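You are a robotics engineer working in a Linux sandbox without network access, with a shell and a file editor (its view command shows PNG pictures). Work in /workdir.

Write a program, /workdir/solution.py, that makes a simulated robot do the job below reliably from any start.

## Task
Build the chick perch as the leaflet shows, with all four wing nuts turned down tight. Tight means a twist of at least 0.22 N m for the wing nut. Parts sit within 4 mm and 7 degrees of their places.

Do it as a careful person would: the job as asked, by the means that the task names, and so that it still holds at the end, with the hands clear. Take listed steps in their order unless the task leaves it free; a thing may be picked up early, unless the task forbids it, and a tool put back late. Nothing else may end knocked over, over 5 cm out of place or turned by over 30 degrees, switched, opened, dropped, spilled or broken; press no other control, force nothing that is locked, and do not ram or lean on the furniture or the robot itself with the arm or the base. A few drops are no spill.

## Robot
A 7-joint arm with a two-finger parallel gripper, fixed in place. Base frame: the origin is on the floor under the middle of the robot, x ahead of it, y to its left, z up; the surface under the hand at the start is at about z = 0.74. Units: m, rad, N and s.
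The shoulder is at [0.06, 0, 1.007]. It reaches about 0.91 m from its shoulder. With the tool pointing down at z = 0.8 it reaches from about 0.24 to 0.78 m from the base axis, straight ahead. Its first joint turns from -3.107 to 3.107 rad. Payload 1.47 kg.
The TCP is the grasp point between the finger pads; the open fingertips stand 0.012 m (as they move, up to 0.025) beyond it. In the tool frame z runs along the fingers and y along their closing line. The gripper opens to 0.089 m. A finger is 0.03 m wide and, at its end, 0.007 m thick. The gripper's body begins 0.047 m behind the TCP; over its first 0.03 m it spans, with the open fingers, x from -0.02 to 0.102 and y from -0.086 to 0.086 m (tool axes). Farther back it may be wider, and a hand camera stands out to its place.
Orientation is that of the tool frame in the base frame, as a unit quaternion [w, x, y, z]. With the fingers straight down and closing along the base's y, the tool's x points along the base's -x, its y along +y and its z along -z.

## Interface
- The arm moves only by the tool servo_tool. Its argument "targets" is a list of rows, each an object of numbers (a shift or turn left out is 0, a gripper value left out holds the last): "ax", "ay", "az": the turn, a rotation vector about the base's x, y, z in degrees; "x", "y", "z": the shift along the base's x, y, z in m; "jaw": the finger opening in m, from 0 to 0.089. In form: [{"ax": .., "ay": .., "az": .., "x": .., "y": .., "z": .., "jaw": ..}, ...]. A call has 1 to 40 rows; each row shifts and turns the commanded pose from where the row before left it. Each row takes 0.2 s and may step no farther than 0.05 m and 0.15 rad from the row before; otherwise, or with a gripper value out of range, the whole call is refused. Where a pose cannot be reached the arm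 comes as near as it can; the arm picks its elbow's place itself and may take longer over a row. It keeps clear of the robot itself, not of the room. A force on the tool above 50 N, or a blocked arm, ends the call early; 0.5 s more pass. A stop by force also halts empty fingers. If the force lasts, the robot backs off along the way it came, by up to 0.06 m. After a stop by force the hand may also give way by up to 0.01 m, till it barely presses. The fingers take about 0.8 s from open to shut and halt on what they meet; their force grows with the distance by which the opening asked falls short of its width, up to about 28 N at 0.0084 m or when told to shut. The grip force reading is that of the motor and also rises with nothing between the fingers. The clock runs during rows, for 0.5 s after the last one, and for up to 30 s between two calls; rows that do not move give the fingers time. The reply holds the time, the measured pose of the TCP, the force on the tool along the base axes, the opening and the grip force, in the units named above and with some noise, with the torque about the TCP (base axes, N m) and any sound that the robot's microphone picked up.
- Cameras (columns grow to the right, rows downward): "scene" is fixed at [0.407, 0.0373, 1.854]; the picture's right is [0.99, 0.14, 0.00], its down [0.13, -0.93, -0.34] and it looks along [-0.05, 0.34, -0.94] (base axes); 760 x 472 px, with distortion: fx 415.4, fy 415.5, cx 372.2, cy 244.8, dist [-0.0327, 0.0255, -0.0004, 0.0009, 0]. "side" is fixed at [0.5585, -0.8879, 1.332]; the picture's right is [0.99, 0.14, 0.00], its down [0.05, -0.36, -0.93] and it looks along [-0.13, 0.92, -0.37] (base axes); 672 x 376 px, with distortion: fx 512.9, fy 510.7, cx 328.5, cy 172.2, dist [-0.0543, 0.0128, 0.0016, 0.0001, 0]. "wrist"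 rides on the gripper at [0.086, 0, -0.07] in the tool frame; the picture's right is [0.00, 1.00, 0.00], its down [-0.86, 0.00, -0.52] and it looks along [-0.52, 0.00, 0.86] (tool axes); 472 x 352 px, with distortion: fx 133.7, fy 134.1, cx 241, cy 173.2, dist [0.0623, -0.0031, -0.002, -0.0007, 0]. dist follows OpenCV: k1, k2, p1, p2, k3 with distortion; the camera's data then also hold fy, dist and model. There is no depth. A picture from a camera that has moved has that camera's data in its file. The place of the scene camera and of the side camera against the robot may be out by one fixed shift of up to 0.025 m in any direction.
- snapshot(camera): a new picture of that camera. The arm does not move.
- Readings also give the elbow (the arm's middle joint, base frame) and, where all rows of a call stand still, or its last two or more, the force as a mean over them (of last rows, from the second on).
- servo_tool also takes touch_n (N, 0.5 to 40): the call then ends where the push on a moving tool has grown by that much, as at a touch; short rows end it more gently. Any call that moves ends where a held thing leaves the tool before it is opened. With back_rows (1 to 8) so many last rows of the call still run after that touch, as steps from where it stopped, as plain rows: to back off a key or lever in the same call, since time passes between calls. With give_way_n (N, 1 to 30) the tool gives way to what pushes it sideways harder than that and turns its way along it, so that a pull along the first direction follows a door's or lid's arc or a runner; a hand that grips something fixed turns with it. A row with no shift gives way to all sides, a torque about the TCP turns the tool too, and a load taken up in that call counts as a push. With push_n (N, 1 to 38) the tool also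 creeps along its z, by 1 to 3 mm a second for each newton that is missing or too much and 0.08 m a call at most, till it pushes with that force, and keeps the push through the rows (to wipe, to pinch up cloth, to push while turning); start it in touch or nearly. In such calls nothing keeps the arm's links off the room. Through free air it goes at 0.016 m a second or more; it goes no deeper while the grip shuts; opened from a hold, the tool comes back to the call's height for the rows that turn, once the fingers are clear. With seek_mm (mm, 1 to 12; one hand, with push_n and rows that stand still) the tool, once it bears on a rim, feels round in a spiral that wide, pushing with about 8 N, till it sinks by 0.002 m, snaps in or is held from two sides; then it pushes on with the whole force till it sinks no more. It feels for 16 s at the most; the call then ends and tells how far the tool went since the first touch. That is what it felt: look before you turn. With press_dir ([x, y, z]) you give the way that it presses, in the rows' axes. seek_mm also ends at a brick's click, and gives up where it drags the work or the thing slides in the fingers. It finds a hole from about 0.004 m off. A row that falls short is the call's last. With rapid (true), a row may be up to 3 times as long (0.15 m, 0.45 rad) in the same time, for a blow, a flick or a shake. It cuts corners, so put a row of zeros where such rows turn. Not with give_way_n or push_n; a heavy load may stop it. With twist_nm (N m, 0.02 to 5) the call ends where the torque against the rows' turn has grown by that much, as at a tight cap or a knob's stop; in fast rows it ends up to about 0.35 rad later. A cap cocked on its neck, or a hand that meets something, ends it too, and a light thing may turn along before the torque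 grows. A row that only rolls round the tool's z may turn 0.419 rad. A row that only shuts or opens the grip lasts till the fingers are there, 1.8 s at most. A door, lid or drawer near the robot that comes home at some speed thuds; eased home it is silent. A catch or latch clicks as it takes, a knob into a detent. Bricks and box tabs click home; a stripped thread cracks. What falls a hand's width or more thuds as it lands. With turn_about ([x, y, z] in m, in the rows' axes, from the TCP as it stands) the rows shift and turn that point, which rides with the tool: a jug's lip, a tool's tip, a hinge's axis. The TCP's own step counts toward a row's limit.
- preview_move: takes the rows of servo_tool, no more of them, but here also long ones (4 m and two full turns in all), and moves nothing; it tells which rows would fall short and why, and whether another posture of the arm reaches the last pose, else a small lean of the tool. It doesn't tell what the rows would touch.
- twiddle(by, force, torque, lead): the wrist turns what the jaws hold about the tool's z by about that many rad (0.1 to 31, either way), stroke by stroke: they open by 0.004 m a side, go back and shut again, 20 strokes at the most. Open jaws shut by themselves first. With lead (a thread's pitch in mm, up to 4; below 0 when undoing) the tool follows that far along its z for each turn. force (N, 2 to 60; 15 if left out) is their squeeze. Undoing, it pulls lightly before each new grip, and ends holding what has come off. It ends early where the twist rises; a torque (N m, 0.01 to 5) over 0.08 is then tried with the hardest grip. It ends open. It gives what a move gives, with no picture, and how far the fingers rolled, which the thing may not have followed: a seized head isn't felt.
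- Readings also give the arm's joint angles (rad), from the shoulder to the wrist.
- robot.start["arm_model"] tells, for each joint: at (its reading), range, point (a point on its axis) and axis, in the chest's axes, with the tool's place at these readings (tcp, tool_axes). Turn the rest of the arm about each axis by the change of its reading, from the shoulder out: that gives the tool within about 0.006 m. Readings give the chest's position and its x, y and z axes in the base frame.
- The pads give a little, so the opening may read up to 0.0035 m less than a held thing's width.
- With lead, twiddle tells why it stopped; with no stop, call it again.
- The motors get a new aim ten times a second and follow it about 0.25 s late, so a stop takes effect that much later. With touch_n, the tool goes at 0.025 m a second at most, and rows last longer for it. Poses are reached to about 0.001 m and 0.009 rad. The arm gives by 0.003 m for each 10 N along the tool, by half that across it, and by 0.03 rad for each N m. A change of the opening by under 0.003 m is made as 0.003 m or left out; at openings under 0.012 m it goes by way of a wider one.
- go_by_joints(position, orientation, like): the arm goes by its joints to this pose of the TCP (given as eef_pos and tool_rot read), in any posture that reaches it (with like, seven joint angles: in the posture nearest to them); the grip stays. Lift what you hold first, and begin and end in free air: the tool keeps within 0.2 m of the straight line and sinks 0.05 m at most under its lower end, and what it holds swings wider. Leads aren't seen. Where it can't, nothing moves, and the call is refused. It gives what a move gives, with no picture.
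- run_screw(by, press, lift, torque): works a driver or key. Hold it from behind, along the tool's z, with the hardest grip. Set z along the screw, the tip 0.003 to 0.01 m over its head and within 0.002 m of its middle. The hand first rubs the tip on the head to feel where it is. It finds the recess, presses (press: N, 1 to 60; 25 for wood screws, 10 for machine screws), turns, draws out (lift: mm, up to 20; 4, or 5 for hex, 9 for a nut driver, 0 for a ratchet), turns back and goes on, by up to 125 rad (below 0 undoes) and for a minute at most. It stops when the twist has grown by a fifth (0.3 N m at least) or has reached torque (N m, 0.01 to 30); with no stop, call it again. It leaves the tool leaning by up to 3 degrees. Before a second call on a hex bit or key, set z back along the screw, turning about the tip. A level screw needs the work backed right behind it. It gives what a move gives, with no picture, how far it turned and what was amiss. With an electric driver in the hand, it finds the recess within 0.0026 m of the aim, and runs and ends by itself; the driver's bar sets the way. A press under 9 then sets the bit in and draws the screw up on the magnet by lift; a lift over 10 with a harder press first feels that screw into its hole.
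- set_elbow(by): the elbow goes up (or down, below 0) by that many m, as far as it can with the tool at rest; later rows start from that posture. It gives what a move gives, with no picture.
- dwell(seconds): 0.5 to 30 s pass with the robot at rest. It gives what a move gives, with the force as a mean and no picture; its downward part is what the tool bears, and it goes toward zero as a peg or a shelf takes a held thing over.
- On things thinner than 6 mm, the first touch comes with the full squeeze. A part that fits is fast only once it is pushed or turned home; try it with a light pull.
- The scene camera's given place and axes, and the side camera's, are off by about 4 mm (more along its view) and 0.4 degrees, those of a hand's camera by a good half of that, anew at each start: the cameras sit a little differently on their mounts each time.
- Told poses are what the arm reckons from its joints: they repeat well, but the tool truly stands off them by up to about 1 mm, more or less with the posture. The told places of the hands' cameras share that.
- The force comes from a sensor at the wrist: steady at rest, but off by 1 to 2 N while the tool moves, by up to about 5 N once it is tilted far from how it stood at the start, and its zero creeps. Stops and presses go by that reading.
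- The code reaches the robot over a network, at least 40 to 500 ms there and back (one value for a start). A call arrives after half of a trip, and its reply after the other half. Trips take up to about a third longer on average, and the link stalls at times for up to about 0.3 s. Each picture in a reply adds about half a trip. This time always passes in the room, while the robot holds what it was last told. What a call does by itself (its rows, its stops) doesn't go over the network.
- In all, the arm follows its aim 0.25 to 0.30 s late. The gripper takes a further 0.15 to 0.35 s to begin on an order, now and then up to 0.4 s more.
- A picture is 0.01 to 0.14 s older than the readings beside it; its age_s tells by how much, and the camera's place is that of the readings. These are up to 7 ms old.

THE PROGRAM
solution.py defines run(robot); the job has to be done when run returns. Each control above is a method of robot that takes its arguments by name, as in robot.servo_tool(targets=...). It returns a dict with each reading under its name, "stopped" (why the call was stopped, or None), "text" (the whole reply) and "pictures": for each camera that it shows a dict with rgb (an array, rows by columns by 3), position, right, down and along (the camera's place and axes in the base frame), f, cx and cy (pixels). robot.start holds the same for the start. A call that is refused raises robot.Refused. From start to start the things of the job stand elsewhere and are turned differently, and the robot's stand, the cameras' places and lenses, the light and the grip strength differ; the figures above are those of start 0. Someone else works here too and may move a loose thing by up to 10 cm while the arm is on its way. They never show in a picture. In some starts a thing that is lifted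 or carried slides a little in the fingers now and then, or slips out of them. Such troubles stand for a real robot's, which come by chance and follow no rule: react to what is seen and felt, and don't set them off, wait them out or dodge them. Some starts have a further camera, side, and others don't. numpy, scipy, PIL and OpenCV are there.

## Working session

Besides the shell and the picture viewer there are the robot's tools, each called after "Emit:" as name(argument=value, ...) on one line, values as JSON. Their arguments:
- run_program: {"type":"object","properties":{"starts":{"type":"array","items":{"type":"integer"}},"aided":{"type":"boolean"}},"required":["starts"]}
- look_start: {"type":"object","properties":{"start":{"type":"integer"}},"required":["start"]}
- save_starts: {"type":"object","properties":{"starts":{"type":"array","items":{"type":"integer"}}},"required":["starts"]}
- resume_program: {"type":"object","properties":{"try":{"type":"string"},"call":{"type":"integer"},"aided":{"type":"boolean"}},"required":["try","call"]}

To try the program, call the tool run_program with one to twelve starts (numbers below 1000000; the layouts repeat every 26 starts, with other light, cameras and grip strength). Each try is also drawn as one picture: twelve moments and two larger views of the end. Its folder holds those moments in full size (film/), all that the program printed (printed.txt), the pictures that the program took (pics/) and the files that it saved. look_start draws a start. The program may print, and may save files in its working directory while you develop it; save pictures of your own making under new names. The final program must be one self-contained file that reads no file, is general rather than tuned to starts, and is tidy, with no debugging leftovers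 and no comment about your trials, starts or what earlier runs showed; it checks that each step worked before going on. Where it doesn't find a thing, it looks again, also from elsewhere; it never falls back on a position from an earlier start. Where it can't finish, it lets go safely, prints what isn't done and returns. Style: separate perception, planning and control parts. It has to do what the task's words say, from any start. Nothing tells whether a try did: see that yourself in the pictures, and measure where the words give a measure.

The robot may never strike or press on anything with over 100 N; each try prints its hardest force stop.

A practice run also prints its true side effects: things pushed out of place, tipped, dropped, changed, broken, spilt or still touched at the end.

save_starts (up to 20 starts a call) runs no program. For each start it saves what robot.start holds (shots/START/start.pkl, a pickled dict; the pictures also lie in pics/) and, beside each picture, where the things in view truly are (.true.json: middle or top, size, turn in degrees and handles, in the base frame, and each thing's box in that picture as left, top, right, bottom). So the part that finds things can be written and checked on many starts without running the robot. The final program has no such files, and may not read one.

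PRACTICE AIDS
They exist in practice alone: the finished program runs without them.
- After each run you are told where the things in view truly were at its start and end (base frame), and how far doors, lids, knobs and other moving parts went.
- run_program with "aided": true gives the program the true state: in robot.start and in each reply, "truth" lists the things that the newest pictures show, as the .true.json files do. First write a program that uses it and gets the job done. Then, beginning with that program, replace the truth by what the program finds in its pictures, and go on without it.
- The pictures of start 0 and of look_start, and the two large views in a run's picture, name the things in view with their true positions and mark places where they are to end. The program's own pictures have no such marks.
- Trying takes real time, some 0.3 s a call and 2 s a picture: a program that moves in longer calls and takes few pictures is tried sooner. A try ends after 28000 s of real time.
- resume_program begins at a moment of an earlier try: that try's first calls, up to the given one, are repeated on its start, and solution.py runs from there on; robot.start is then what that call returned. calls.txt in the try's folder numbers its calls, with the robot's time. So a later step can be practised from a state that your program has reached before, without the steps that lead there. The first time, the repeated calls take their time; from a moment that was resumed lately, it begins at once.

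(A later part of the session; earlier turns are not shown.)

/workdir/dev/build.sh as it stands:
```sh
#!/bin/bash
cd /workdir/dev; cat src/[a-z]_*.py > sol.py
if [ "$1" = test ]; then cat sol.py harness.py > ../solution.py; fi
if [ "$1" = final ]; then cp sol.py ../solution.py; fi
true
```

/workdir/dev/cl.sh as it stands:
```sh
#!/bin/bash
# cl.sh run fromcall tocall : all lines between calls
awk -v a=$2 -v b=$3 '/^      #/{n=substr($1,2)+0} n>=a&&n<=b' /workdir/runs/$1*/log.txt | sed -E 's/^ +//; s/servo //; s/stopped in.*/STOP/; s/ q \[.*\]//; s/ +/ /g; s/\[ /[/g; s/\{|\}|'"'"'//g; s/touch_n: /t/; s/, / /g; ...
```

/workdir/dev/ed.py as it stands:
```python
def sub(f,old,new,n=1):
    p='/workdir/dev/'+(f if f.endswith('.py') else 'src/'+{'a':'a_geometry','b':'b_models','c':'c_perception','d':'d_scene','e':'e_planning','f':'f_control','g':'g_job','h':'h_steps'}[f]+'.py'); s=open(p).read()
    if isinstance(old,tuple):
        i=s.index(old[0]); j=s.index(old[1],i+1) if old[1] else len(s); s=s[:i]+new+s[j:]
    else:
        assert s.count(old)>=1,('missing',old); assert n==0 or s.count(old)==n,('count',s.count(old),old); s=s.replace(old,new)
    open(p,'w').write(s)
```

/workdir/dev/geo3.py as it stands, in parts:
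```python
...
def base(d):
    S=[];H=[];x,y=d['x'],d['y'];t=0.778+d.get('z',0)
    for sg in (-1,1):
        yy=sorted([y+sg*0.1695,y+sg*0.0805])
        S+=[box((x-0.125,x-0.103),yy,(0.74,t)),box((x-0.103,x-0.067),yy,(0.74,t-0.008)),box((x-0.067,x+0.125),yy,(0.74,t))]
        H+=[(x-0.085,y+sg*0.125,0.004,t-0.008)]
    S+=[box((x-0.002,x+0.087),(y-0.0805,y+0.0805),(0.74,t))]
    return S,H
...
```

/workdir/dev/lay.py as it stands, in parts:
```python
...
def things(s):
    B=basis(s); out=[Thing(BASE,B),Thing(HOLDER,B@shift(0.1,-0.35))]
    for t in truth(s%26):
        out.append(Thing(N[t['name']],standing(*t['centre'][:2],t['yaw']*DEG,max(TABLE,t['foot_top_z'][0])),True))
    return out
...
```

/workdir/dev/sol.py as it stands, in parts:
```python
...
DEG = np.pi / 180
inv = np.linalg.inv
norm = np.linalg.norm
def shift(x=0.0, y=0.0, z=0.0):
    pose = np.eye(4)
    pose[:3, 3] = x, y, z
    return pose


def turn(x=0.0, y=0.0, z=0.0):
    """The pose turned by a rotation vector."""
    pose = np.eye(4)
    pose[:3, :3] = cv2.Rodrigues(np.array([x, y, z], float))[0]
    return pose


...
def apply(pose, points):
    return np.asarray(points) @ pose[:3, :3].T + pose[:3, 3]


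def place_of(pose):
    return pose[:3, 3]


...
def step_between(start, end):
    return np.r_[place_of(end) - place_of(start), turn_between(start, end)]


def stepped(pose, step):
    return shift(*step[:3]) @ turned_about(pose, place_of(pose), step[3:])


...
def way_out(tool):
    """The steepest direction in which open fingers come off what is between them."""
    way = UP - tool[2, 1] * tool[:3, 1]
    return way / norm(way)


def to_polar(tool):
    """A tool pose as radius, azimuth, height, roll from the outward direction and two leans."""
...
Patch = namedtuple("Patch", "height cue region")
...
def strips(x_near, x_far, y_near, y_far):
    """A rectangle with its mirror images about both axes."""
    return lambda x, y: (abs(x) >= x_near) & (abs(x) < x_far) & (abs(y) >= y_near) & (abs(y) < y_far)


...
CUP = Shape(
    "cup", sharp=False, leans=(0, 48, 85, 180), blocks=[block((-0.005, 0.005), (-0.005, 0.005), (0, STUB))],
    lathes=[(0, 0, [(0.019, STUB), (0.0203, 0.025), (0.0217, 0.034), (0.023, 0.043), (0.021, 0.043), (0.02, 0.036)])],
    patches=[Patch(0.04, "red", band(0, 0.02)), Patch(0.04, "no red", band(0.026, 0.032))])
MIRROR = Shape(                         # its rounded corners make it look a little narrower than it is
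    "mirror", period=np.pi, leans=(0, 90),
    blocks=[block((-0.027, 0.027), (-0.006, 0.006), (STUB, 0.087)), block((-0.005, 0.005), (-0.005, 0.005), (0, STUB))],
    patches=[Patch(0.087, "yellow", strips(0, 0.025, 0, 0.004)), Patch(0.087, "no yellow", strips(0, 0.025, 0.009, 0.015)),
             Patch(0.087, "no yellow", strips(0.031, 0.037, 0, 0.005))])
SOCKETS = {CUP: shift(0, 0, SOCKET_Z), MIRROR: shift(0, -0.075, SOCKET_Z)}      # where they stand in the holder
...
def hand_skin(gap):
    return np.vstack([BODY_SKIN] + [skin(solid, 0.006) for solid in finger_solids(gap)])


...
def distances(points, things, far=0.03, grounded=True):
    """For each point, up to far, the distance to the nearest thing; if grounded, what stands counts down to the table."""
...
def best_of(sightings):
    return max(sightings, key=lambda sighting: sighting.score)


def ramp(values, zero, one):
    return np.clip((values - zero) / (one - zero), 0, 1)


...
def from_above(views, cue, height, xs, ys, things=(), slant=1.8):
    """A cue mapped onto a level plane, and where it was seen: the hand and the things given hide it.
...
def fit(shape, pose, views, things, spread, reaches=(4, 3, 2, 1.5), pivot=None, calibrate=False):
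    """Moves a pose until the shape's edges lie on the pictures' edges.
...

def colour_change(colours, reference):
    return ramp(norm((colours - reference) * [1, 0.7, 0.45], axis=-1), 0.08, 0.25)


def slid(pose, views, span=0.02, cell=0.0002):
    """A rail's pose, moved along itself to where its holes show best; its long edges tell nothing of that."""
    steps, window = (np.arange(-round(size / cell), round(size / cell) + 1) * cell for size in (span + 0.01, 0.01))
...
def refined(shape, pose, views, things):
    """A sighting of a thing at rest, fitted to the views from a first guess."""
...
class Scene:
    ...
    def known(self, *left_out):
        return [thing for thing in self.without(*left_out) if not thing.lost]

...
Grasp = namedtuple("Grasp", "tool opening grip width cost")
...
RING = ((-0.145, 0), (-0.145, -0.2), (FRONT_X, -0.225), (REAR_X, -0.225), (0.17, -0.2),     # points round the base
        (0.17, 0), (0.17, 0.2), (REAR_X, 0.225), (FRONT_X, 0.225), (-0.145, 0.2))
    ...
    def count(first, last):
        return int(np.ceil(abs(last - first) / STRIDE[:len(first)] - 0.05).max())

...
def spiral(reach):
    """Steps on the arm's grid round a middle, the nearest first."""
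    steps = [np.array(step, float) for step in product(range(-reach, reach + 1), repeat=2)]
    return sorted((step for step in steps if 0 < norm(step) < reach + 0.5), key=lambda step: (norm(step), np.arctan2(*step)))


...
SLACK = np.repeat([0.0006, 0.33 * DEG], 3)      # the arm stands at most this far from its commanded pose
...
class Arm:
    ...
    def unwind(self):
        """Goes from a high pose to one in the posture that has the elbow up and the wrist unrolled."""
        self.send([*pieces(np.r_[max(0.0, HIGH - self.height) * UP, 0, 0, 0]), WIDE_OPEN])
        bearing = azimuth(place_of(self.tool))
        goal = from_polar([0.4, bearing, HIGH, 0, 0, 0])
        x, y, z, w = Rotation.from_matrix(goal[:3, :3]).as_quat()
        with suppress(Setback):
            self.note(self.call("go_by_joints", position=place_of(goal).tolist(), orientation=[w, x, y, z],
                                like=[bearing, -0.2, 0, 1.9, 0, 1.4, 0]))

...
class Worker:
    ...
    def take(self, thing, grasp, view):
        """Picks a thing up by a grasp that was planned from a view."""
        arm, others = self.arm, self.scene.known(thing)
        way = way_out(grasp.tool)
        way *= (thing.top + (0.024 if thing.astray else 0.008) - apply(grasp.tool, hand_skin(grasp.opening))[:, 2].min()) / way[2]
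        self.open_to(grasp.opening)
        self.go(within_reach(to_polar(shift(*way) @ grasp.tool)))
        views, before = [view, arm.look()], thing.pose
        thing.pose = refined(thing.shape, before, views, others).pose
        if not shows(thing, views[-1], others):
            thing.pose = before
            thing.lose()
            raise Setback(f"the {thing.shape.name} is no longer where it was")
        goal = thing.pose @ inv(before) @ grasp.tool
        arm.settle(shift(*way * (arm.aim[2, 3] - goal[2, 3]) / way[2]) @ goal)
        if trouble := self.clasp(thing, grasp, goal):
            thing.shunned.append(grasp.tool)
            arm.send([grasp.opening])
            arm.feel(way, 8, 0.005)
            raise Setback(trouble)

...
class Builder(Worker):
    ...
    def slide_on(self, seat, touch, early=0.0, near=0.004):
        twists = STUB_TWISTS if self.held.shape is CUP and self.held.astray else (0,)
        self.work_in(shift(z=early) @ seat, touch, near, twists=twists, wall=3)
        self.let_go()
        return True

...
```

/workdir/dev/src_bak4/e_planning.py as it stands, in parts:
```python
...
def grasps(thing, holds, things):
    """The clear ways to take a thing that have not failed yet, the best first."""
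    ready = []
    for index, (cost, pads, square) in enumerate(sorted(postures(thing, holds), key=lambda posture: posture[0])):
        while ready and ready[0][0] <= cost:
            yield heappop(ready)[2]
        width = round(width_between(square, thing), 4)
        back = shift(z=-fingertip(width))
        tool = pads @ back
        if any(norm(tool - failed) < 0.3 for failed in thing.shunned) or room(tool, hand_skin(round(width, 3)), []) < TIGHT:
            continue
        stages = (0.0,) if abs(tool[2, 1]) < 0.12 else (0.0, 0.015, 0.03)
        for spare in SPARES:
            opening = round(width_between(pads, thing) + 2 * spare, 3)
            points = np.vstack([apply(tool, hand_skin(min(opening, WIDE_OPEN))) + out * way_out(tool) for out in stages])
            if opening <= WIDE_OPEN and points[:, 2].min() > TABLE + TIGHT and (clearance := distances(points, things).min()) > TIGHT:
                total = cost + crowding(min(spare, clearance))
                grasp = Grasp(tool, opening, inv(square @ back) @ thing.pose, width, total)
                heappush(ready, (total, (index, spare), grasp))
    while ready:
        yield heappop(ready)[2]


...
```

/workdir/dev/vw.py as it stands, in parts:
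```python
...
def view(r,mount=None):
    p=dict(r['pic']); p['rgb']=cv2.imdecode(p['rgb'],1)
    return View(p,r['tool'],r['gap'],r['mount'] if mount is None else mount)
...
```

```bash
cd /workdir/dev; ./cl.sh 039_start216 8 69 | grep -v "^fit\|^view" | awk 'NR<12||NR>36' | cut -c1-105
```

```text
#8 1 [0 0 0 0] [0.0] -> [735.3 133.3 862.7] F [-0.7 0.17 0.91] T [-0.01 -0.08 0.01] g 0.012 
#9 6 [0 0.2 25. 0 ] t8 -> [735.6 133.6 887.9] F [-0.4 0.1 0.0] T [-0.02 -0.04 0.01] g 0.012 
> present base t=1226
#10 24 [-347.8 324.2 120.7 -89.8] -> [387.6 457.7 1008.8] F [-0.86 -0.11 0.17] T [0.01 -0.06 0.01] g 0.01
#12 4 [35.5 -35.6 -15.1 0 ] -> [423.7 422.2 993.8] F [-0.39 0.13 0.08] T [-0.03 -0.1 0.01] g 0.012 
#13 4 [0 0 -13. 0] t3 -> [423.6 422.3 986.5] F [-0.4 0.1 1.1] T [0.04 -0.1 0.01] g 0.012 STOP
> work_in t=1235
#15 2 [-0.3 0 0 0 ] -> [422.6 422.5 986.5] F [-0.5 -0.2 0.7] T [0.03 -0.07 0.01] g 0.012 
#16 2 [0 0.4 0 0 ] -> [422.7 422.4 986.5] F [-0.9 -0.1 0.8] T [0.04 -0.07 0.01] g 0.012 
#17 16 [0 0 -31.8 0 ] t4 -> [422.9 422.4 986.5] F [-0.4 0.1 1.0] T [0.05 -0.09 0.01] g 0.012 STOP
#18 32 [0 0 -31.8 0 ] t6 -> [423. 422.5 986.4] F [-0.2 0.1 1.1] T [0.06 -0.07 0.01] g 0.012 STOP
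#44 9 [0 0 -17.8 0 ] t4 -> [422.2 422.9 969.3] F [-0.7 1.0 1.0] T [0.07 -0.01 0.01] g 0.012 STOP
#45 6 [-0.7 0 3. 0 ] -> [422.3 422.9 972.4] F [0.12 2.01 -0.3] T [0.18 -0.07 0.02] g 0.012 
#46 2 [-0.3 -0.3 -0.1 0 ] -> [421.9 422.7 972.5] F [1.3 2.1 -0.3] T [0.18 -0.14 0.02] g 0.012 
#47 9 [0 0 -17.8 0 ] t4 -> [421.9 422.5 969.6] F [-0.2 1.0 1.1] T [0.04 -0.08 0.02] g 0.012 STOP
#48 6 [0.3 2.3 3. 0 ] -> [421.8 424.1 972.6] F [-0.07 -0.15 0.11] T [-0.04 -0.06 0.01] g 0.012 
#49 2 [-0.3 0.4 0 0 ] -> [421.7 424.6 972.6] F [0.8 -1.9 0.6] T [-0.16 -0.13 0.01] g 0.012 
#50 2 [0 0 0 0] -> [421.8 424.6 972.6] F [0.6 -1.3 0.5] T [-0.11 -0.12 0.01] g 0.012 
#51 9 [0 0 -17.9 0 ] t4 -> [422.1 424.5 969.6] F [0.2 -0.3 1.1] T [0.02 -0.03 0.01] g 0.012 STOP
#52 6 [2.3 -0.3 3. 0 ] -> [423.4 424.5 972.3] F [-0.71 -0.45 0.35] T [-0.01 0.03 0.01] g 0.012 
#53 2 [0.5 0.2 0 0 ] -> [423.6 424.4 971.9] F [-1.0 -0.4 -0.4] T [-0.05 0.05 0.01] g 0.012 
#54 9 [0 0 -17.9 0 ] t4 -> [423.7 424.5 969.5] F [-0.7 -0.2 0.4] T [-0.03 0.01 0.01] g 0.012 STOP
#55 6 [-0.3 -2.3 3. 0 ] -> [423.6 423. 972.7] F [-1.42 2.09 0.05] T [0.16 0.08 0.01] g 0.012 
#56 2 [0 0 -0.2 0 ] -> [423.5 423. 972.7] F [-1.7 2.0 0.3] T [0.18 0.1 0.01] g 0.012 
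#57 2 [0 0 -0.2 0 ] -> [423.5 423.7 972.1] F [-2.3 1.9 0.5] T [0.14 0.11 0.01] g 0.012 
#58 2 [0.2 -0.4 0 0 ] -> [423.3 423.3 972.1] F [-1.8 2.3 -0.2] T [0.21 0.11 0.01] g 0.012 
#59 9 [0 0 -17.8 0 ] t4 -> [423.8 423. 969.6] F [-2.4 0.8 1.1] T [0.05 0.06 0.0] g 0.012 STOP
#60 6 [-3.1 1.1 3. 0 ] -> [422. 423.6 972.5] F [1.08 0.91 -0.33] T [0.06 -0.19 0.02] g 0.012 
#61 2 [-0.6 0 0 0 ] -> [421.3 423.5 972.7] F [2.0 1.2 -0.4] T [0.08 -0.24 0.01] g 0.012 
#62 2 [0 0 -0.1 0 ] -> [421.1 423.3 972.8] F [2.6 1.7 -0.4] T [0.09 -0.26 0.01] g 0.012 
#63 2 [-0.6 0.4 -0.2 0 ] -> [421.1 423.5 972.8] F [2.2 1.0 0.0] T [0.03 -0.29 0.01] g 0.012 
#64 2 [-0.3 0.1 -0.2 0 ] -> [421. 423.3 972.8] F [3.1 0.1 -0.1] T [-0.04 -0.34 0.02] g 0.012 
#65 10 [0 0 -18.1 0 ] t4 -> [421.3 423.1 969.5] F [2.2 0.1 0.1] T [-0.04 -0.24 0.02] g 0.012 STOP
> let_go t=1308
#66 1 [0 0 0 0] [0.023] -> [419.4 423.8 969.6] F [0.49 0.02 0.26] T [0.0 -0.01 0.01] g 0.0228 
#67 8 [0.1 0.1 37.5 0 ] t5 -> [419.1 423.9 1007. ] F [-0.5 0.0 0.2] T [-0.01 -0.06 0.0] g 0.0228 
> confirm mirror t=1311
SEAT mirror score 0.93 at [422.2 422.9 913.3] lean 0 off [-1. 0.5 -0.4] 1 err[-0.8 -0.1 0.3] yaw-0.1 tilt
#69 23 [-114.1 -133.9 83.5 95. ] -> [306.5 289.1 1090 ] F [-0.17 0.22 0.44] T [-0.03 0.02 0.01] g 0.0228 
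```

```bash
cd /workdir/dev; sed -i 's/twists=twists, wall=3)/twists=twists, wall=2.5)/' src/h_steps.py; ./build.sh; python3 - <<'E'
import ast,re
s=open('sol.py').read(); t=ast.parse(s)
names=[n.id for n in ast.walk(t) if isinstance(n,ast.Name) and isinstance(n.ctx,ast.Load)]+[n.attr for n in ast.walk(t) if isinstance(n,ast.Attribute) and isinstance(n.ctx,ast.Load)]
for n in ast.walk(t):
    if isinstance(n,(ast.FunctionDef,ast.ClassDef)) and n.name not in names and not n.name.startswith('__'): print('unused def',n.name)
    if isinstance(n,ast.Name) and isinstance(n.ctx,ast.Store) and n.id not in names and n.id!='_': print('unused name',n.id,n.lineno)
    if isinstance(n,ast.Attribute) and isinstance(n.ctx,ast.Store) and n.attr not in names: print('unused attr',n.attr)
    if isinstance(n,(ast.Import,ast.ImportFrom)):
        for a in n.names:
            if (a.asname or a.name) not in names: print('unused import',a.name)
    if isinstance(n,ast.FunctionDef):
        used={m.id for m in ast.walk(n) if isinstance(m,ast.Name) and isinstance(m.ctx,ast.Load)}
        for a in n.args.args:
            if a.arg not in used and a.arg not in('self','_'): print('unused arg',n.name,a.arg)
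        for m in ast.walk(n):
            if isinstance(m,ast.Name) and isinstance(m.ctx,ast.Store) and m.id not in used and m.id!='_': print('unused local',n.name,m.id)
for i,l in enumerate(s.split('\n')):
    if len(l)>120: print(i+1,len(l),l.strip()[:135])
print([s[:m.start()].count('\n') for m in re.finditer(r'\n{4,}',s)])
E
```

```text
unused def run
344 123 patches=[Patch(0.087, "yellow", strips(0, 0.025, 0, 0.004)), Patch(0.087, "no yellow", strips(0, 0.025, 0.009, 0.015)),
423 122 """For each point, up to far, the distance to the nearest thing; if grounded, what stands counts down to the table."""
600 128 maps = {patch[:2]: from_above(views, patch.cue.split()[-1], foot + patch.height, xs, ys, things) for patch in shape.patches}
765 122 across, down = (cv2.Sobel(np.log(view.image + 25), cv2.CV_32F, *order, scale=1 / 8) for order in ((1, 0), (0, 1)))
828 122 tests.append((seen, (slopes[..., 0] * (y * y - x * x) - slopes[..., 1] * 2 * x * y) / (x * x + y * y + 1e-9)))
1049 124 cup, mirror = (place_of(refined(shape, guess @ SOCKETS[shape], views, self.things).pose) for shape in (CUP, MIRROR))
1108 125 return next((thing for thing in self.built if thing.shape is shape and norm((thing.place - place)[:2]) < 0.02), None)
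1113 124 return best_of(fit(thing.shape, shift(z=rise) @ pose, views, self.known(thing), (0.0015, 0.0015, 0.002, 0, 0, 0.05))
1287 125 heappush(ready, (total, (index, spare), Grasp(tool, opening, inv(square @ back) @ thing.pose, width, total)))
1346 123 """How much room the hand has, as far as it matters, to lean to any side round some points among the tops of things."""
1441 134 first, *ring, last = (to_polar(pose)[:2] for pose in (start, *(scene.base.pose @ shift(*at) @ turn(x=np.pi) for at in RING), end))
1446 132 weights = (1 + 15 * ramp(distances(points, rails, 0.07), 0.07, 0.03) + 2 * ramp(distances(points, scene.things), 0.03, 0.01)
1516 121 steps = [((np.arange(count) + 0.5) / count * 2 - 1) * size for size in half for count in [round(2 * size / spacing)]]
1539 125 return sorted((step for step in steps if 0 < norm(step) < reach + 0.5), key=lambda step: (norm(step), np.arctan2(*step)))
1586 121 self.aim = self.tool if aim is None else stepped(self.tool, np.clip(step_between(self.tool, aim), -SLACK, SLACK))
1603 125 targets.append(dict(zip(("x", "y", "z", "ax", "ay", "az"), (row * np.repeat([1, 1 / DEG], 3)).tolist())))
1849 130 way *= (thing.top + (0.024 if thing.astray else 0.008) - apply(grasp.tool, hand_skin(grasp.opening))[:, 2].min()) / way[2]
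2039 121 owner.pose = fit(owner.shape, owner.pose, views, scene.known(owner), (0.002, 0.001, 0.0003, 0, 0, 0.005),
[722]
```

```bash
cd /workdir/dev; python3 - <<'E'
from ed import sub
sub('b','''    patches=[Patch(0.087, "yellow", strips(0, 0.025, 0, 0.004)), Patch(0.087, "no yellow", strips(0, 0.025, 0.009, 0.015)),
''','''    patches=[Patch(0.087, "yellow", strips(0, 0.025, 0, 0.004)),
             Patch(0.087, "no yellow", strips(0, 0.025, 0.009, 0.015)),
''')
sub('b','"""For each point, up to far, the distance to the nearest thing; if grounded, what stands counts down to the table."""',
 '"""For each point, up to far, the distance to the nearest thing; if grounded, what stands reaches to the table."""')
sub('c','''    maps = {patch[:2]: from_above(views, patch.cue.split()[-1], foot + patch.height, xs, ys, things) for patch in shape.patches}
''','''    maps = {(height, cue): from_above(views, cue.split()[-1], foot + height, xs, ys, things)
            for height, cue, _ in shape.patches}
''')
sub('c','''        across, down = (cv2.Sobel(np.log(view.image + 25), cv2.CV_32F, *order, scale=1 / 8) for order in ((1, 0), (0, 1)))
''','''        log = np.log(view.image + 25)
        across, down = (cv2.Sobel(log, cv2.CV_32F, *order, scale=1 / 8) for order in ((1, 0), (0, 1)))
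''')
sub('c','''            tests.append((seen, (slopes[..., 0] * (y * y - x * x) - slopes[..., 1] * 2 * x * y) / (x * x + y * y + 1e-9)))
''','''            across = slopes[..., 0] * (y * y - x * x) - slopes[..., 1] * 2 * x * y
            tests.append((seen, across / (x * x + y * y + 1e-9)))
''')
sub('c','score)\n\n\n\n\ndef colour_change','score)\n\n\ndef colour_change')
sub('d','''        cup, mirror = (place_of(refined(shape, guess @ SOCKETS[shape], views, self.things).pose) for shape in (CUP, MIRROR))
''','''        cup, mirror = (place_of(refined(shape, guess @ socket, views, self.things).pose)
                       for shape, socket in SOCKETS.items())
''')
sub('d','''        return next((thing for thing in self.built if thing.shape is shape and norm((thing.place - place)[:2]) < 0.02), None)
''','''        near = (thing for thing in self.built if norm((thing.place - place)[:2]) < 0.02)
        return next((thing for thing in near if thing.shape is shape), None)
''')
sub('d','''        return best_of(fit(thing.shape, shift(z=rise) @ pose, views, self.known(thing), (0.0015, 0.0015, 0.002, 0, 0, 0.05))
''','''        spread = (0.0015, 0.0015, 0.002, 0, 0, 0.05)
        return best_of(fit(thing.shape, shift(z=rise) @ pose, views, self.known(thing), spread)
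''')
sub('e','''                heappush(ready, (total, (index, spare), Grasp(tool, opening, inv(square @ back) @ thing.pose, width, total)))
''','''                grasp = Grasp(tool, opening, inv(square @ back) @ thing.pose, width, total)
                heappush(ready, (total, (index, spare), grasp))
''')
sub('e','"""How much room the hand has, as far as it matters, to lean to any side round some points among the tops of things."""',
 '"""The room that the hand has, as far as it matters, to lean any way round some points among the tops of things."""')
sub('e','''    first, *ring, last = (to_polar(pose)[:2] for pose in (start, *(scene.base.pose @ shift(*at) @ turn(x=np.pi) for at in RING), end))
''','''    posts = (scene.base.pose @ shift(*at) @ turn(x=np.pi) for at in RING)
    first, *ring, last = (to_polar(pose)[:2] for pose in (start, *posts, end))
''')
sub('e','''        weights = (1 + 15 * ramp(distances(points, rails, 0.07), 0.07, 0.03) + 2 * ramp(distances(points, scene.things), 0.03, 0.01)
''','''        weights = (1 + 15 * ramp(distances(points, rails, 0.07), 0.07, 0.03)
                   + 2 * ramp(distances(points, scene.things), 0.03, 0.01)
''')
sub('e','''    steps = [((np.arange(count) + 0.5) / count * 2 - 1) * size for size in half for count in [round(2 * size / spacing)]]
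''','''    steps = [((np.arange(count) + 0.5) / count * 2 - 1) * size
             for size, count in zip(half, np.round(2 * half / spacing))]
''')
sub('e','''    steps = [np.array(step, float) for step in product(range(-reach, reach + 1), repeat=2)]
    return sorted((step for step in steps if 0 < norm(step) < reach + 0.5), key=lambda step: (norm(step), np.arctan2(*step)))
''','''    square = product(range(-reach, reach + 1), repeat=2)
    steps = [np.array(step, float) for step in square if 0 < norm(step) < reach + 0.5]
    return sorted(steps, key=lambda step: (norm(step), np.arctan2(*step)))
''')
sub('f','''        self.aim = self.tool if aim is None else stepped(self.tool, np.clip(step_between(self.tool, aim), -SLACK, SLACK))
''','''        self.aim = self.tool if aim is None else stepped(self.tool, step_between(self.tool, aim).clip(-SLACK, SLACK))
''')
sub('f','''                    targets.append(dict(zip(("x", "y", "z", "ax", "ay", "az"), (row * np.repeat([1, 1 / DEG], 3)).tolist())))
''','''                    targets.append(dict(zip(("x", "y", "z", "ax", "ay", "az"), np.r_[row[:3], row[3:] / DEG].tolist())))
''')
sub('g','''        way = way_out(grasp.tool)
        way *= (thing.top + (0.024 if thing.astray else 0.008) - apply(grasp.tool, hand_skin(grasp.opening))[:, 2].min()) / way[2]
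''','''        way, lowest = way_out(grasp.tool), apply(grasp.tool, hand_skin(grasp.opening))[:, 2].min()
        way *= (thing.top + (0.024 if thing.astray else 0.008) - lowest) / way[2]
''')
sub('h','''                owner.pose = fit(owner.shape, owner.pose, views, scene.known(owner), (0.002, 0.001, 0.0003, 0, 0, 0.005),
                                 (3, 2, 1.5), pivot=owner.pose @ shift(*place_of(seat))).pose
''','''                spread, pivot = (0.002, 0.001, 0.0003, 0, 0, 0.005), owner.pose @ shift(*place_of(seat))
                owner.pose = fit(owner.shape, owner.pose, views, scene.known(owner), spread, (3, 2, 1.5), pivot).pose
''')
sub('f','''orientation=[w, x, y, z],
                                like=[bearing, -0.2''','''orientation=[w, x, y, z],
                                like=[float(bearing), -0.2''')
sub('f','x, y, z, w = Rotation.from_matrix(goal[:3, :3]).as_quat()','x, y, z, w = Rotation.from_matrix(goal[:3, :3]).as_quat().tolist()')
E
./build.sh test; awk 'length>120' sol.py; python3 -c "import sol"; cp -r src src_bak7
```

```text
(no output)
```

Emit:
run_program(starts=[227,230,1044,1036,1039,1035,1038,1008], aided=true)

```text
start 227: the program ran to its end; ended at 1503 s after 660 calls; force stops 0; side effects: none; picture: runs/040_start227/film.png
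truly, at the start (base frame, m): pale rail middle [0.455, 0.287, 0.749], turned -5.0 degrees; stained rail middle [0.481, 0.37, 0.749], turned -4.0 degrees; stained rail middle [0.468, 0.487, 0.749], turned -176.0 degrees; round spacer middle [0.491, -0.309, 0.762], turned -100.0 degrees; round spacer middle [0.307, -0.292, 0.762], turned 35.0 degrees; round spacer middle [0.404, -0.298, 0.762], turned -154.0 degrees; round spacer middle [0.641, -0.235, 0.762], turned 161.0 degrees; round spacer middle [0.288, -0.192, 0.762], turned -160.0 degrees; round spacer middle [0.456, -0.402, 0.762], turned 77.0 degrees; wooden peg middle [0.327, -0.371, 0.767], turned -79.0 degrees; wooden peg middle [0.646, 0.041, 0.767], turned -26.0 degrees; treat cup middle [0.565, -0.3, 0.784], turned -90.0 degrees; small mirror middle [0.565, -0.375, 0.806], turned 0.0 degrees; wing nut middle [0.373, -0.236, 0.75], turned 61.0 degrees; wing nut middle [0.391, -0.168, 0.75], turned 63.0 degrees; wing nut middle [0.297, 0.036, 0.75], turned -169.0 degrees
truly, at the end (base frame, m): pale rail middle [0.379, 0.05, 0.779], turned 90.0 degrees; stained rail middle [0.464, 0.051, 0.832], turned 90.0 degrees; stained rail middle [0.549, 0.052, 0.877], turned -90.0 degrees; round spacer middle [0.55, 0.176, 0.845], turned -70.0 degrees; round spacer middle [0.465, -0.073, 0.8], turned 50.0 degrees; round spacer middle [0.549, 0.176, 0.8], turned -86.0 degrees; round spacer middle [0.55, -0.074, 0.845], turned 161.0 degrees; round spacer middle [0.464, 0.177, 0.8], turned -85.0 degrees; round spacer middle [0.55, -0.073, 0.8], turned 108.0 degrees; wooden peg middle [0.379, 0.175, 0.779], turned -2.0 degrees; wooden peg middle [0.38, -0.075, 0.779], turned -43.0 degrees; treat cup middle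 [0.464, 0.051, 0.846], turned 0.0 degrees; small mirror middle [0.549, 0.052, 0.913], turned -90.0 degrees; wing nut middle [0.55, -0.074, 0.897], turned -65.0 degrees; wing nut middle [0.549, 0.176, 0.897], turned -38.0 degrees; wing nut middle [0.465, -0.074, 0.852], turned -67.0 degrees
#352 stained rail is no longer where it was
#486 wing nut slipped out of fingers
The chick perch is built.
cpu 68 s, views 153, calls 660

start 230: the program ran to its end; ended at 1434 s after 648 calls; force stops 0; side effects: none; picture: runs/040_start230/film.png
truly, at the start (base frame, m): pale rail middle [0.074, 0.601, 0.749], turned 47.0 degrees; stained rail middle [0.022, 0.679, 0.749], turned 47.0 degrees; stained rail middle [-0.046, 0.763, 0.749], turned -130.0 degrees; round spacer middle [0.146, 0.348, 0.762], turned 85.0 degrees; round spacer middle [0.495, 0.227, 0.762], turned -167.0 degrees; round spacer middle [0.629, 0.426, 0.762], turned -166.0 degrees; round spacer middle [0.431, 0.191, 0.762], turned 50.0 degrees; round spacer middle [0.202, 0.296, 0.762], turned 54.0 degrees; round spacer middle [0.473, 0.326, 0.762], turned 76.0 degrees; wooden peg middle [0.423, 0.072, 0.767], turned -111.0 degrees; wooden peg middle [0.488, 0.47, 0.767], turned 70.0 degrees; treat cup middle [0.576, 0.293, 0.784], turned -45.0 degrees; small mirror middle [0.629, 0.24, 0.806], turned 45.0 degrees; wing nut middle [0.548, 0.154, 0.75], turned 97.0 degrees; wing nut middle [0.316, 0.187, 0.75], turned 165.0 degrees; wing nut middle [0.704, 0.241, 0.75], turned 76.0 degrees
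truly, at the end (base frame, m): pale rail middle [0.198, 0.41, 0.779], turned 135.0 degrees; stained rail middle [0.258, 0.471, 0.832], turned 135.0 degrees; stained rail middle [0.319, 0.53, 0.877], turned 135.0 degrees; round spacer middle [0.407, 0.442, 0.8], turned 60.0 degrees; round spacer middle [0.231, 0.618, 0.8], turned -116.0 degrees; round spacer middle [0.408, 0.442, 0.845], turned -150.0 degrees; round spacer middle [0.347, 0.381, 0.8], turned 93.0 degrees; round spacer middle [0.171, 0.559, 0.8], turned 69.0 degrees; round spacer middle [0.231, 0.619, 0.845], turned 106.0 degrees; wooden peg middle [0.11, 0.499, 0.779], turned -34.0 degrees; wooden peg middle [0.287, 0.322, 0.779], turned 91.0 degrees; treat cup middle [0.258, 0.471, 0.846], turned 45.0 degrees; small mirror middle [0.319, 0.53, 0.913], turned -45.0 degrees; wing nut middle [0.17, 0.559, 0.852], turned -165.0 degrees; wing nut middle [0.347, 0.382, 0.852], turned -6.0 degrees; wing nut middle [0.407, 0.442, 0.897], turned -6.0 degrees
#598 cup does not go in
The chick perch is built.
cpu 51 s, views 134, calls 648

start 1044: the program ran to its end; ended at 1215 s after 533 calls; force stops 0; side effects: none; picture: runs/040_start1044/film.png
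truly, at the start (base frame, m): pale rail middle [0.497, 0.333, 0.749], turned -5.0 degrees; stained rail middle [0.489, 0.433, 0.749], turned -6.0 degrees; stained rail middle [0.512, 0.57, 0.749], turned -159.0 degrees; round spacer middle [0.344, -0.082, 0.762], turned 173.0 degrees; round spacer middle [0.557, -0.149, 0.762], turned -94.0 degrees; round spacer middle [0.405, -0.215, 0.762], turned 51.0 degrees; round spacer middle [0.337, 0.126, 0.762], turned 108.0 degrees; round spacer middle [0.819, -0.253, 0.762], turned -88.0 degrees; round spacer middle [0.435, -0.105, 0.762], turned 177.0 degrees; wooden peg middle [0.466, -0.291, 0.767], turned -1.0 degrees; wooden peg middle [0.679, 0.079, 0.767], turned -67.0 degrees; treat cup middle [0.615, -0.25, 0.784], turned -90.0 degrees; small mirror middle [0.615, -0.325, 0.806], turned 0.0 degrees; wing nut middle [0.491, -0.178, 0.75], turned -61.0 degrees; wing nut middle [0.401, -0.321, 0.75], turned 142.0 degrees; wing nut middle [0.683, -0.285, 0.75], turned 25.0 degrees
truly, at the end (base frame, m): pale rail middle [0.43, 0.101, 0.779], turned 90.0 degrees; stained rail middle [0.515, 0.101, 0.832], turned 90.0 degrees; stained rail middle [0.6, 0.101, 0.877], turned 90.0 degrees; round spacer middle [0.599, -0.025, 0.8], turned -162.0 degrees; round spacer middle [0.601, 0.225, 0.8], turned -39.0 degrees; round spacer middle [0.515, -0.026, 0.8], turned 51.0 degrees; round spacer middle [0.516, 0.225, 0.8], turned 106.0 degrees; round spacer middle [0.601, 0.225, 0.845], turned -44.0 degrees; round spacer middle [0.601, -0.026, 0.845], turned -124.0 degrees; wooden peg middle [0.43, -0.025, 0.779], turned 27.0 degrees; wooden peg middle [0.43, 0.225, 0.779], turned -36.0 degrees; treat cup middle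 [0.516, 0.1, 0.846], turned 0.0 degrees; small mirror middle [0.6, 0.1, 0.913], turned -90.0 degrees; wing nut middle [0.515, 0.225, 0.852], turned 144.0 degrees; wing nut middle [0.515, -0.025, 0.852], turned -64.0 degrees; wing nut middle [0.6, -0.025, 0.897], turned 127.0 degrees
The chick perch is built.
cpu 50 s, views 127, calls 533

start 1036: the program ran to its end; ended at 1600 s after 745 calls; force stops 0; side effects: none; picture: runs/040_start1036/film.png
truly, at the start (base frame, m): pale rail middle [0.074, 0.601, 0.749], turned 47.0 degrees; stained rail middle [0.022, 0.679, 0.749], turned 47.0 degrees; stained rail middle [-0.046, 0.763, 0.749], turned -130.0 degrees; round spacer middle [0.146, 0.348, 0.762], turned 85.0 degrees; round spacer middle [0.495, 0.227, 0.762], turned -167.0 degrees; round spacer middle [0.629, 0.426, 0.762], turned -166.0 degrees; round spacer middle [0.431, 0.191, 0.762], turned 50.0 degrees; round spacer middle [0.202, 0.296, 0.762], turned 54.0 degrees; round spacer middle [0.473, 0.326, 0.762], turned 76.0 degrees; wooden peg middle [0.423, 0.072, 0.767], turned -111.0 degrees; wooden peg middle [0.488, 0.47, 0.767], turned 70.0 degrees; treat cup middle [0.576, 0.293, 0.784], turned -45.0 degrees; small mirror middle [0.629, 0.24, 0.806], turned 45.0 degrees; wing nut middle [0.548, 0.154, 0.75], turned 97.0 degrees; wing nut middle [0.316, 0.187, 0.75], turned 165.0 degrees; wing nut middle [0.704, 0.241, 0.75], turned 76.0 degrees
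truly, at the end (base frame, m): pale rail middle [0.199, 0.409, 0.779], turned 135.0 degrees; stained rail middle [0.259, 0.47, 0.832], turned 135.0 degrees; stained rail middle [0.319, 0.529, 0.877], turned 135.0 degrees; round spacer middle [0.409, 0.441, 0.8], turned 66.0 degrees; round spacer middle [0.232, 0.617, 0.8], turned -115.0 degrees; round spacer middle [0.409, 0.441, 0.845], turned -150.0 degrees; round spacer middle [0.349, 0.381, 0.8], turned 93.0 degrees; round spacer middle [0.172, 0.558, 0.8], turned 68.0 degrees; round spacer middle [0.232, 0.617, 0.845], turned 106.0 degrees; wooden peg middle [0.111, 0.498, 0.779], turned -33.0 degrees; wooden peg middle [0.288, 0.321, 0.779], turned 88.0 degrees; treat cup middle [0.26, 0.47, 0.846], turned 0.0 degrees; small mirror middle [0.319, 0.529, 0.913], turned -45.0 degrees; wing nut middle [0.171, 0.558, 0.852], turned -160.0 degrees; wing nut middle [0.348, 0.381, 0.852], turned -10.0 degrees; wing nut middle [0.408, 0.441, 0.897], turned 171.0 degrees
#388 wing nut is no longer where it was
#650 cup does not go in
The chick perch is built.
cpu 67 s, views 156, calls 745

start 1039: the program ran to its end; ended at 1633 s after 690 calls; force stops 0; side effects: none; picture: runs/040_start1039/film.png
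truly, at the start (base frame, m): pale rail middle [0.179, 0.541, 0.749], turned 46.0 degrees; stained rail middle [0.107, 0.604, 0.749], turned 42.0 degrees; stained rail middle [0.027, 0.685, 0.749], turned 25.0 degrees; round spacer middle [0.411, 0.166, 0.762], turned 162.0 degrees; round spacer middle [0.454, 0.106, 0.762], turned -112.0 degrees; round spacer middle [0.77, 0.286, 0.762], turned 49.0 degrees; round spacer middle [0.195, 0.297, 0.762], turned 1.0 degrees; round spacer middle [0.499, 0.015, 0.762], turned 178.0 degrees; round spacer middle [0.695, 0.321, 0.762], turned -76.0 degrees; wooden peg middle [0.577, 0.424, 0.767], turned -97.0 degrees; wooden peg middle [0.485, 0.263, 0.767], turned -115.0 degrees; treat cup middle [0.647, 0.223, 0.784], turned -45.0 degrees; small mirror middle [0.7, 0.17, 0.806], turned 45.0 degrees; wing nut middle [0.571, 0.237, 0.75], turned -26.0 degrees; wing nut middle [0.626, 0.072, 0.75], turned -62.0 degrees; wing nut middle [0.538, 0.198, 0.75], turned 89.0 degrees
truly, at the end (base frame, m): pale rail middle [0.268, 0.34, 0.779], turned 135.0 degrees; stained rail middle [0.328, 0.399, 0.832], turned 135.0 degrees; stained rail middle [0.389, 0.459, 0.877], turned 135.0 degrees; round spacer middle [0.241, 0.489, 0.8], turned -152.0 degrees; round spacer middle [0.478, 0.371, 0.8], turned -89.0 degrees; round spacer middle [0.301, 0.549, 0.845], turned 95.0 degrees; round spacer middle [0.478, 0.371, 0.845], turned -13.0 degrees; round spacer middle [0.301, 0.549, 0.8], turned -124.0 degrees; round spacer middle [0.417, 0.31, 0.8], turned -91.0 degrees; wooden peg middle [0.18, 0.428, 0.779], turned -63.0 degrees; wooden peg middle [0.357, 0.251, 0.779], turned -98.0 degrees; treat cup middle [0.328, 0.399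, 0.846], turned 45.0 degrees; small mirror middle [0.389, 0.459, 0.913], turned -45.0 degrees; wing nut middle [0.417, 0.311, 0.852], turned 167.0 degrees; wing nut middle [0.477, 0.371, 0.897], turned 166.0 degrees; wing nut middle [0.24, 0.488, 0.852], turned 158.0 degrees
#453 wing nut slipped out of fingers
#684 mirror slipped out of fingers
The chick perch is built.
cpu 107 s, views 180, calls 690

start 1035: the program ran to its end; ended at 1253 s after 563 calls; force stops 0; side effects: none; picture: runs/040_start1035/film.png
truly, at the start (base frame, m): pale rail middle [0.152, 0.574, 0.749], turned 45.0 degrees; stained rail middle [0.075, 0.64, 0.749], turned 50.0 degrees; stained rail middle [-0.006, 0.749, 0.749], turned -123.0 degrees; round spacer middle [0.33, 0.169, 0.762], turned 49.0 degrees; round spacer middle [0.503, 0.044, 0.762], turned 9.0 degrees; round spacer middle [0.468, 0.236, 0.762], turned 26.0 degrees; round spacer middle [0.63, -0.005, 0.762], turned 120.0 degrees; round spacer middle [0.544, 0.12, 0.762], turned -157.0 degrees; round spacer middle [0.758, 0.267, 0.762], turned -176.0 degrees; wooden peg middle [0.537, 0.513, 0.767], turned 11.0 degrees; wooden peg middle [0.657, 0.417, 0.767], turned -27.0 degrees; treat cup middle [0.647, 0.223, 0.784], turned -45.0 degrees; small mirror middle [0.7, 0.17, 0.806], turned 45.0 degrees; wing nut middle [0.241, 0.256, 0.75], turned -136.0 degrees; wing nut middle [0.694, 0.095, 0.75], turned -5.0 degrees; wing nut middle [0.355, 0.112, 0.75], turned -38.0 degrees
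truly, at the end (base frame, m): pale rail middle [0.268, 0.34, 0.779], turned 135.0 degrees; stained rail middle [0.328, 0.4, 0.832], turned 135.0 degrees; stained rail middle [0.388, 0.46, 0.877], turned 135.0 degrees; round spacer middle [0.417, 0.311, 0.8], turned 33.0 degrees; round spacer middle [0.24, 0.489, 0.8], turned 84.0 degrees; round spacer middle [0.477, 0.372, 0.845], turned 70.0 degrees; round spacer middle [0.477, 0.372, 0.8], turned 165.0 degrees; round spacer middle [0.3, 0.548, 0.8], turned -106.0 degrees; round spacer middle [0.3, 0.549, 0.845], turned -142.0 degrees; wooden peg middle [0.357, 0.251, 0.779], turned 12.0 degrees; wooden peg middle [0.18, 0.428, 0.779], turned 19.0 degrees; treat cup middle [0.328, 0.401, 0.846], turned 45.0 degrees; small mirror middle [0.388, 0.459, 0.913], turned -45.0 degrees; wing nut middle [0.417, 0.311, 0.852], turned -17.0 degrees; wing nut middle [0.3, 0.548, 0.897], turned 11.0 degrees; wing nut middle [0.24, 0.488, 0.852], turned -169.0 degrees
The chick perch is built.
cpu 59 s, views 140, calls 563

start 1038: the program ran to its end; ended at 1237 s after 536 calls; force stops 0; side effects: none; picture: runs/040_start1038/film.png
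truly, at the start (base frame, m): pale rail middle [0.472, 0.335, 0.749], turned 4.0 degrees; stained rail middle [0.441, 0.403, 0.749], turned 1.0 degrees; stained rail middle [0.497, 0.508, 0.749], turned -17.0 degrees; round spacer middle [0.34, -0.376, 0.762], turned -23.0 degrees; round spacer middle [0.464, -0.378, 0.762], turned -20.0 degrees; round spacer middle [0.402, -0.171, 0.762], turned 67.0 degrees; round spacer middle [0.279, -0.236, 0.762], turned 81.0 degrees; round spacer middle [0.694, -0.26, 0.762], turned -7.0 degrees; round spacer middle [0.468, -0.161, 0.762], turned -77.0 degrees; wooden peg middle [0.691, -0.101, 0.767], turned 154.0 degrees; wooden peg middle [0.522, -0.137, 0.767], turned 40.0 degrees; treat cup middle [0.565, -0.25, 0.784], turned -90.0 degrees; small mirror middle [0.565, -0.325, 0.806], turned 0.0 degrees; wing nut middle [0.646, -0.334, 0.75], turned 29.0 degrees; wing nut middle [0.693, -0.387, 0.75], turned -170.0 degrees; wing nut middle [0.303, -0.03, 0.75], turned 142.0 degrees
truly, at the end (base frame, m): pale rail middle [0.379, 0.1, 0.779], turned 90.0 degrees; stained rail middle [0.464, 0.1, 0.832], turned 90.0 degrees; stained rail middle [0.549, 0.1, 0.877], turned 90.0 degrees; round spacer middle [0.551, -0.025, 0.845], turned 37.0 degrees; round spacer middle [0.55, -0.025, 0.8], turned 21.0 degrees; round spacer middle [0.465, -0.026, 0.8], turned 67.0 degrees; round spacer middle [0.55, 0.225, 0.8], turned 160.0 degrees; round spacer middle [0.55, 0.225, 0.845], turned 39.0 degrees; round spacer middle [0.465, 0.225, 0.8], turned -32.0 degrees; wooden peg middle [0.38, -0.026, 0.779], turned 167.0 degrees; wooden peg middle [0.379, 0.225, 0.779], turned 73.0 degrees; treat cup middle [0.464, 0.1,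 0.846], turned 0.0 degrees; small mirror middle [0.549, 0.1, 0.913], turned -90.0 degrees; wing nut middle [0.55, -0.025, 0.897], turned 118.0 degrees; wing nut middle [0.549, 0.225, 0.897], turned -32.0 degrees; wing nut middle [0.465, -0.025, 0.852], turned -59.0 degrees
The chick perch is built.
cpu 51 s, views 130, calls 536

start 1008: the program ran to its end; ended at 1484 s after 677 calls; force stops 0; side effects: none; picture: runs/040_start1008/film.png
truly, at the start (base frame, m): pale rail middle [0.446, 0.307, 0.749], turned 0.0 degrees; stained rail middle [0.492, 0.398, 0.749], turned 12.0 degrees; stained rail middle [0.464, 0.551, 0.749], turned 0.0 degrees; round spacer middle [0.388, -0.199, 0.762], turned -27.0 degrees; round spacer middle [0.485, -0.29, 0.762], turned -45.0 degrees; round spacer middle [0.601, -0.412, 0.762], turned 136.0 degrees; round spacer middle [0.291, -0.06, 0.762], turned 51.0 degrees; round spacer middle [0.456, -0.153, 0.762], turned -76.0 degrees; round spacer middle [0.723, -0.114, 0.762], turned 80.0 degrees; wooden peg middle [0.292, 0.023, 0.767], turned -56.0 degrees; wooden peg middle [0.284, -0.149, 0.767], turned 43.0 degrees; treat cup middle [0.565, -0.25, 0.784], turned -90.0 degrees; small mirror middle [0.565, -0.325, 0.806], turned 0.0 degrees; wing nut middle [0.69, -0.322, 0.75], turned 111.0 degrees; wing nut middle [0.347, -0.38, 0.75], turned 24.0 degrees; wing nut middle [0.615, -0.109, 0.75], turned -169.0 degrees
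truly, at the end (base frame, m): pale rail middle [0.382, 0.101, 0.779], turned 90.0 degrees; stained rail middle [0.467, 0.101, 0.832], turned 90.0 degrees; stained rail middle [0.552, 0.1, 0.877], turned 90.0 degrees; round spacer middle [0.553, 0.226, 0.8], turned 34.0 degrees; round spacer middle [0.553, 0.225, 0.845], turned 45.0 degrees; round spacer middle [0.552, -0.025, 0.845], turned 166.0 degrees; round spacer middle [0.551, -0.024, 0.8], turned 69.0 degrees; round spacer middle [0.468, 0.226, 0.8], turned -31.0 degrees; round spacer middle [0.467, -0.024, 0.8], turned 65.0 degrees; wooden peg middle [0.382, 0.226, 0.779], turned -29.0 degrees; wooden peg middle [0.381, -0.024, 0.779], turned 75.0 degrees; treat cup middle [0.467, 0.101, 0.846], turned 0.0 degrees; small mirror middle [0.552, 0.101, 0.913], turned -91.0 degrees; wing nut middle [0.466, -0.024, 0.852], turned 123.0 degrees; wing nut middle [0.467, 0.226, 0.852], turned 160.0 degrees; wing nut middle [0.552, 0.225, 0.897], turned -45.0 degrees
#304 stained rail slipped out of fingers
#402 wing nut slipped out of fingers
#438 wing nut slipped out of fingers
The chick perch is built.
cpu 87 s, views 166, calls 677
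```

```bash
cd /workdir/dev; for r in 040_start230 040_start1036; do awk '/> plug cup/{on=1} /> plug mirror/{on=0} on' /workdir/runs/$r/log.txt | sed -E 's/^ +//; s/servo //; s/stopped in.*/STOP/; s/ q \[.*\]//; s/ +/ /g; s/\[ /[/g' | awk '/^#/{k++; if(k>3 && !/jaw/ && prev) next} !/^#/{k=0} {prev=1; print}' | grep -v "^view\|grasp" | cut -c1-125 | awk 'NR<=62' > o_$r.txt; done; grep -v "^#" o_040_start230.txt; echo; grep -v "^#" o_040_start1036.txt | head -24
```

```text
> plug cup t=1156
> fetch cup t=1156
> locate cup t=1156
fit cup 1 score 1.00 moved [0.2 -0.3 0.4] [0. -0. -0.] err[1.2 0.3 0. ] yaw0.0 tilt0
spot cup [0.86]
> take cup t=1164
fit cup 2 score 0.77 moved [-0. 0. 0.4] [-0. -0. 0.] err[1.2 0.3 0.4] yaw0.0 tilt0
fit cup 1 score 0.50 moved [-0.1 0.2 0.1] [-0. -0. 0.] err[0.9 0.3 0.6] yaw0.0 tilt0
> present base t=1175
fit cup 1 score 0.49 moved [0. -0. 0.8] [-0. -0. -0.] err[-0.3 0.7 0.7] yaw0.0 tilt0
fit base 1 score 0.94 moved [0.3 -0.1 0.2] [-0. -0. 0.] 
fit cup 1 score 0.57 moved [0.2 -0. -0.2] [-0. -0. -0.] err[-0.1 1.3 0. ] yaw0.0 tilt1
fit base 2 score 0.78 moved [0. -0. -0.] [-0. -0. -0.] 
> work_in t=1185
!! SETBACK the cup does not go in
> recover t=1325
> set_down t=1328
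fit cup 1 score 0.46 moved [0.1 0. 2.9] [0. -0. 0.] err[3.4 0.4 1.8] yaw0.0 tilt7
> let_go t=1341
> plug cup t=1353
> fetch cup t=1353
> locate cup t=1353
fit cup 1 score 1.00 moved [0.9 -0.9 0.3] [0. 0. -0.] err[0.5 -0.4 0.8] yaw0.0 tilt0
spot cup [0.78]
> take cup t=1358
fit cup 2 score 0.82 moved [-0. 0. 0.2] [-0. -0. -0.] err[0.4 -0.4 1. ] yaw0.0 tilt0
fit cup 1 score 0.71 moved [0. -0. -0.2] [-0. -0. 0.] err[0.5 -0.4 0.9] yaw0.0 tilt0
> present base t=1368
fit cup 1 score 0.45 moved [0.2 0. -0.3] [0. 0. 0.] err[0.6 0.5 1. ] yaw0.0 tilt0
fit base 1 score 0.93 moved [-0.1 -0. -0.1] [-0. -0. -0.] 
fit cup 1 score 0.73 moved [0.1 -0. -0.8] [-0. 0. 0.] err[-0.2 0.4 -0.4] yaw0.0 tilt0
fit base 2 score 0.78 moved [0. -0.1 0. ] [-0. -0. -0.] 
> work_in t=1380

> plug cup t=1203
> fetch cup t=1203
> locate cup t=1203
fit cup 1 score 0.96 moved [0.1 0.5 0.3] [0. 0. -0.] err[1.1 -0.7 0. ] yaw0.0 tilt0
spot cup [0.95]
> take cup t=1210
fit cup 2 score 0.80 moved [0. 0.1 0.4] [-0. -0. 0.] err[1.1 -0.6 0.4] yaw0.0 tilt0
fit cup 1 score 0.65 moved [0. 0.3 0. ] [-0. -0. 0.] err[0.8 -0.3 0.4] yaw0.0 tilt0
> present base t=1221
fit cup 1 score 0.52 moved [0.1 0.1 0.7] [0. 0. 0.] err[0.4 0.2 0.4] yaw0.0 tilt0
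fit base 1 score 0.93 moved [0.1 -0. -0.4] [-0. -0. 0.] 
fit cup 1 score 0.61 moved [0. 0. -0.6] [0. 0. 0.] err[-0. 0.3 -0.8] yaw0.0 tilt0
fit base 2 score 0.79 moved [-0.1 0.1 -0.1] [-0. -0. 0.] 
> work_in t=1231
!! SETBACK the cup does not go in
> recover t=1414
> set_down t=1416
fit cup 1 score 0.12 moved [-0.1 -0. -1.9] [-0. -0. -0.] err[6.6 0.4 -4.6] yaw0.0 tilt16
> let_go t=1432
> plug cup t=1443
> fetch cup t=1443
> locate cup t=1443
fit cup 1 score 0.12 moved [-0.8 -0.2 0. ] [0. -0. -0.] err[-2.3 0.3 0.5] yaw0.0 tilt85
spot cup []
```

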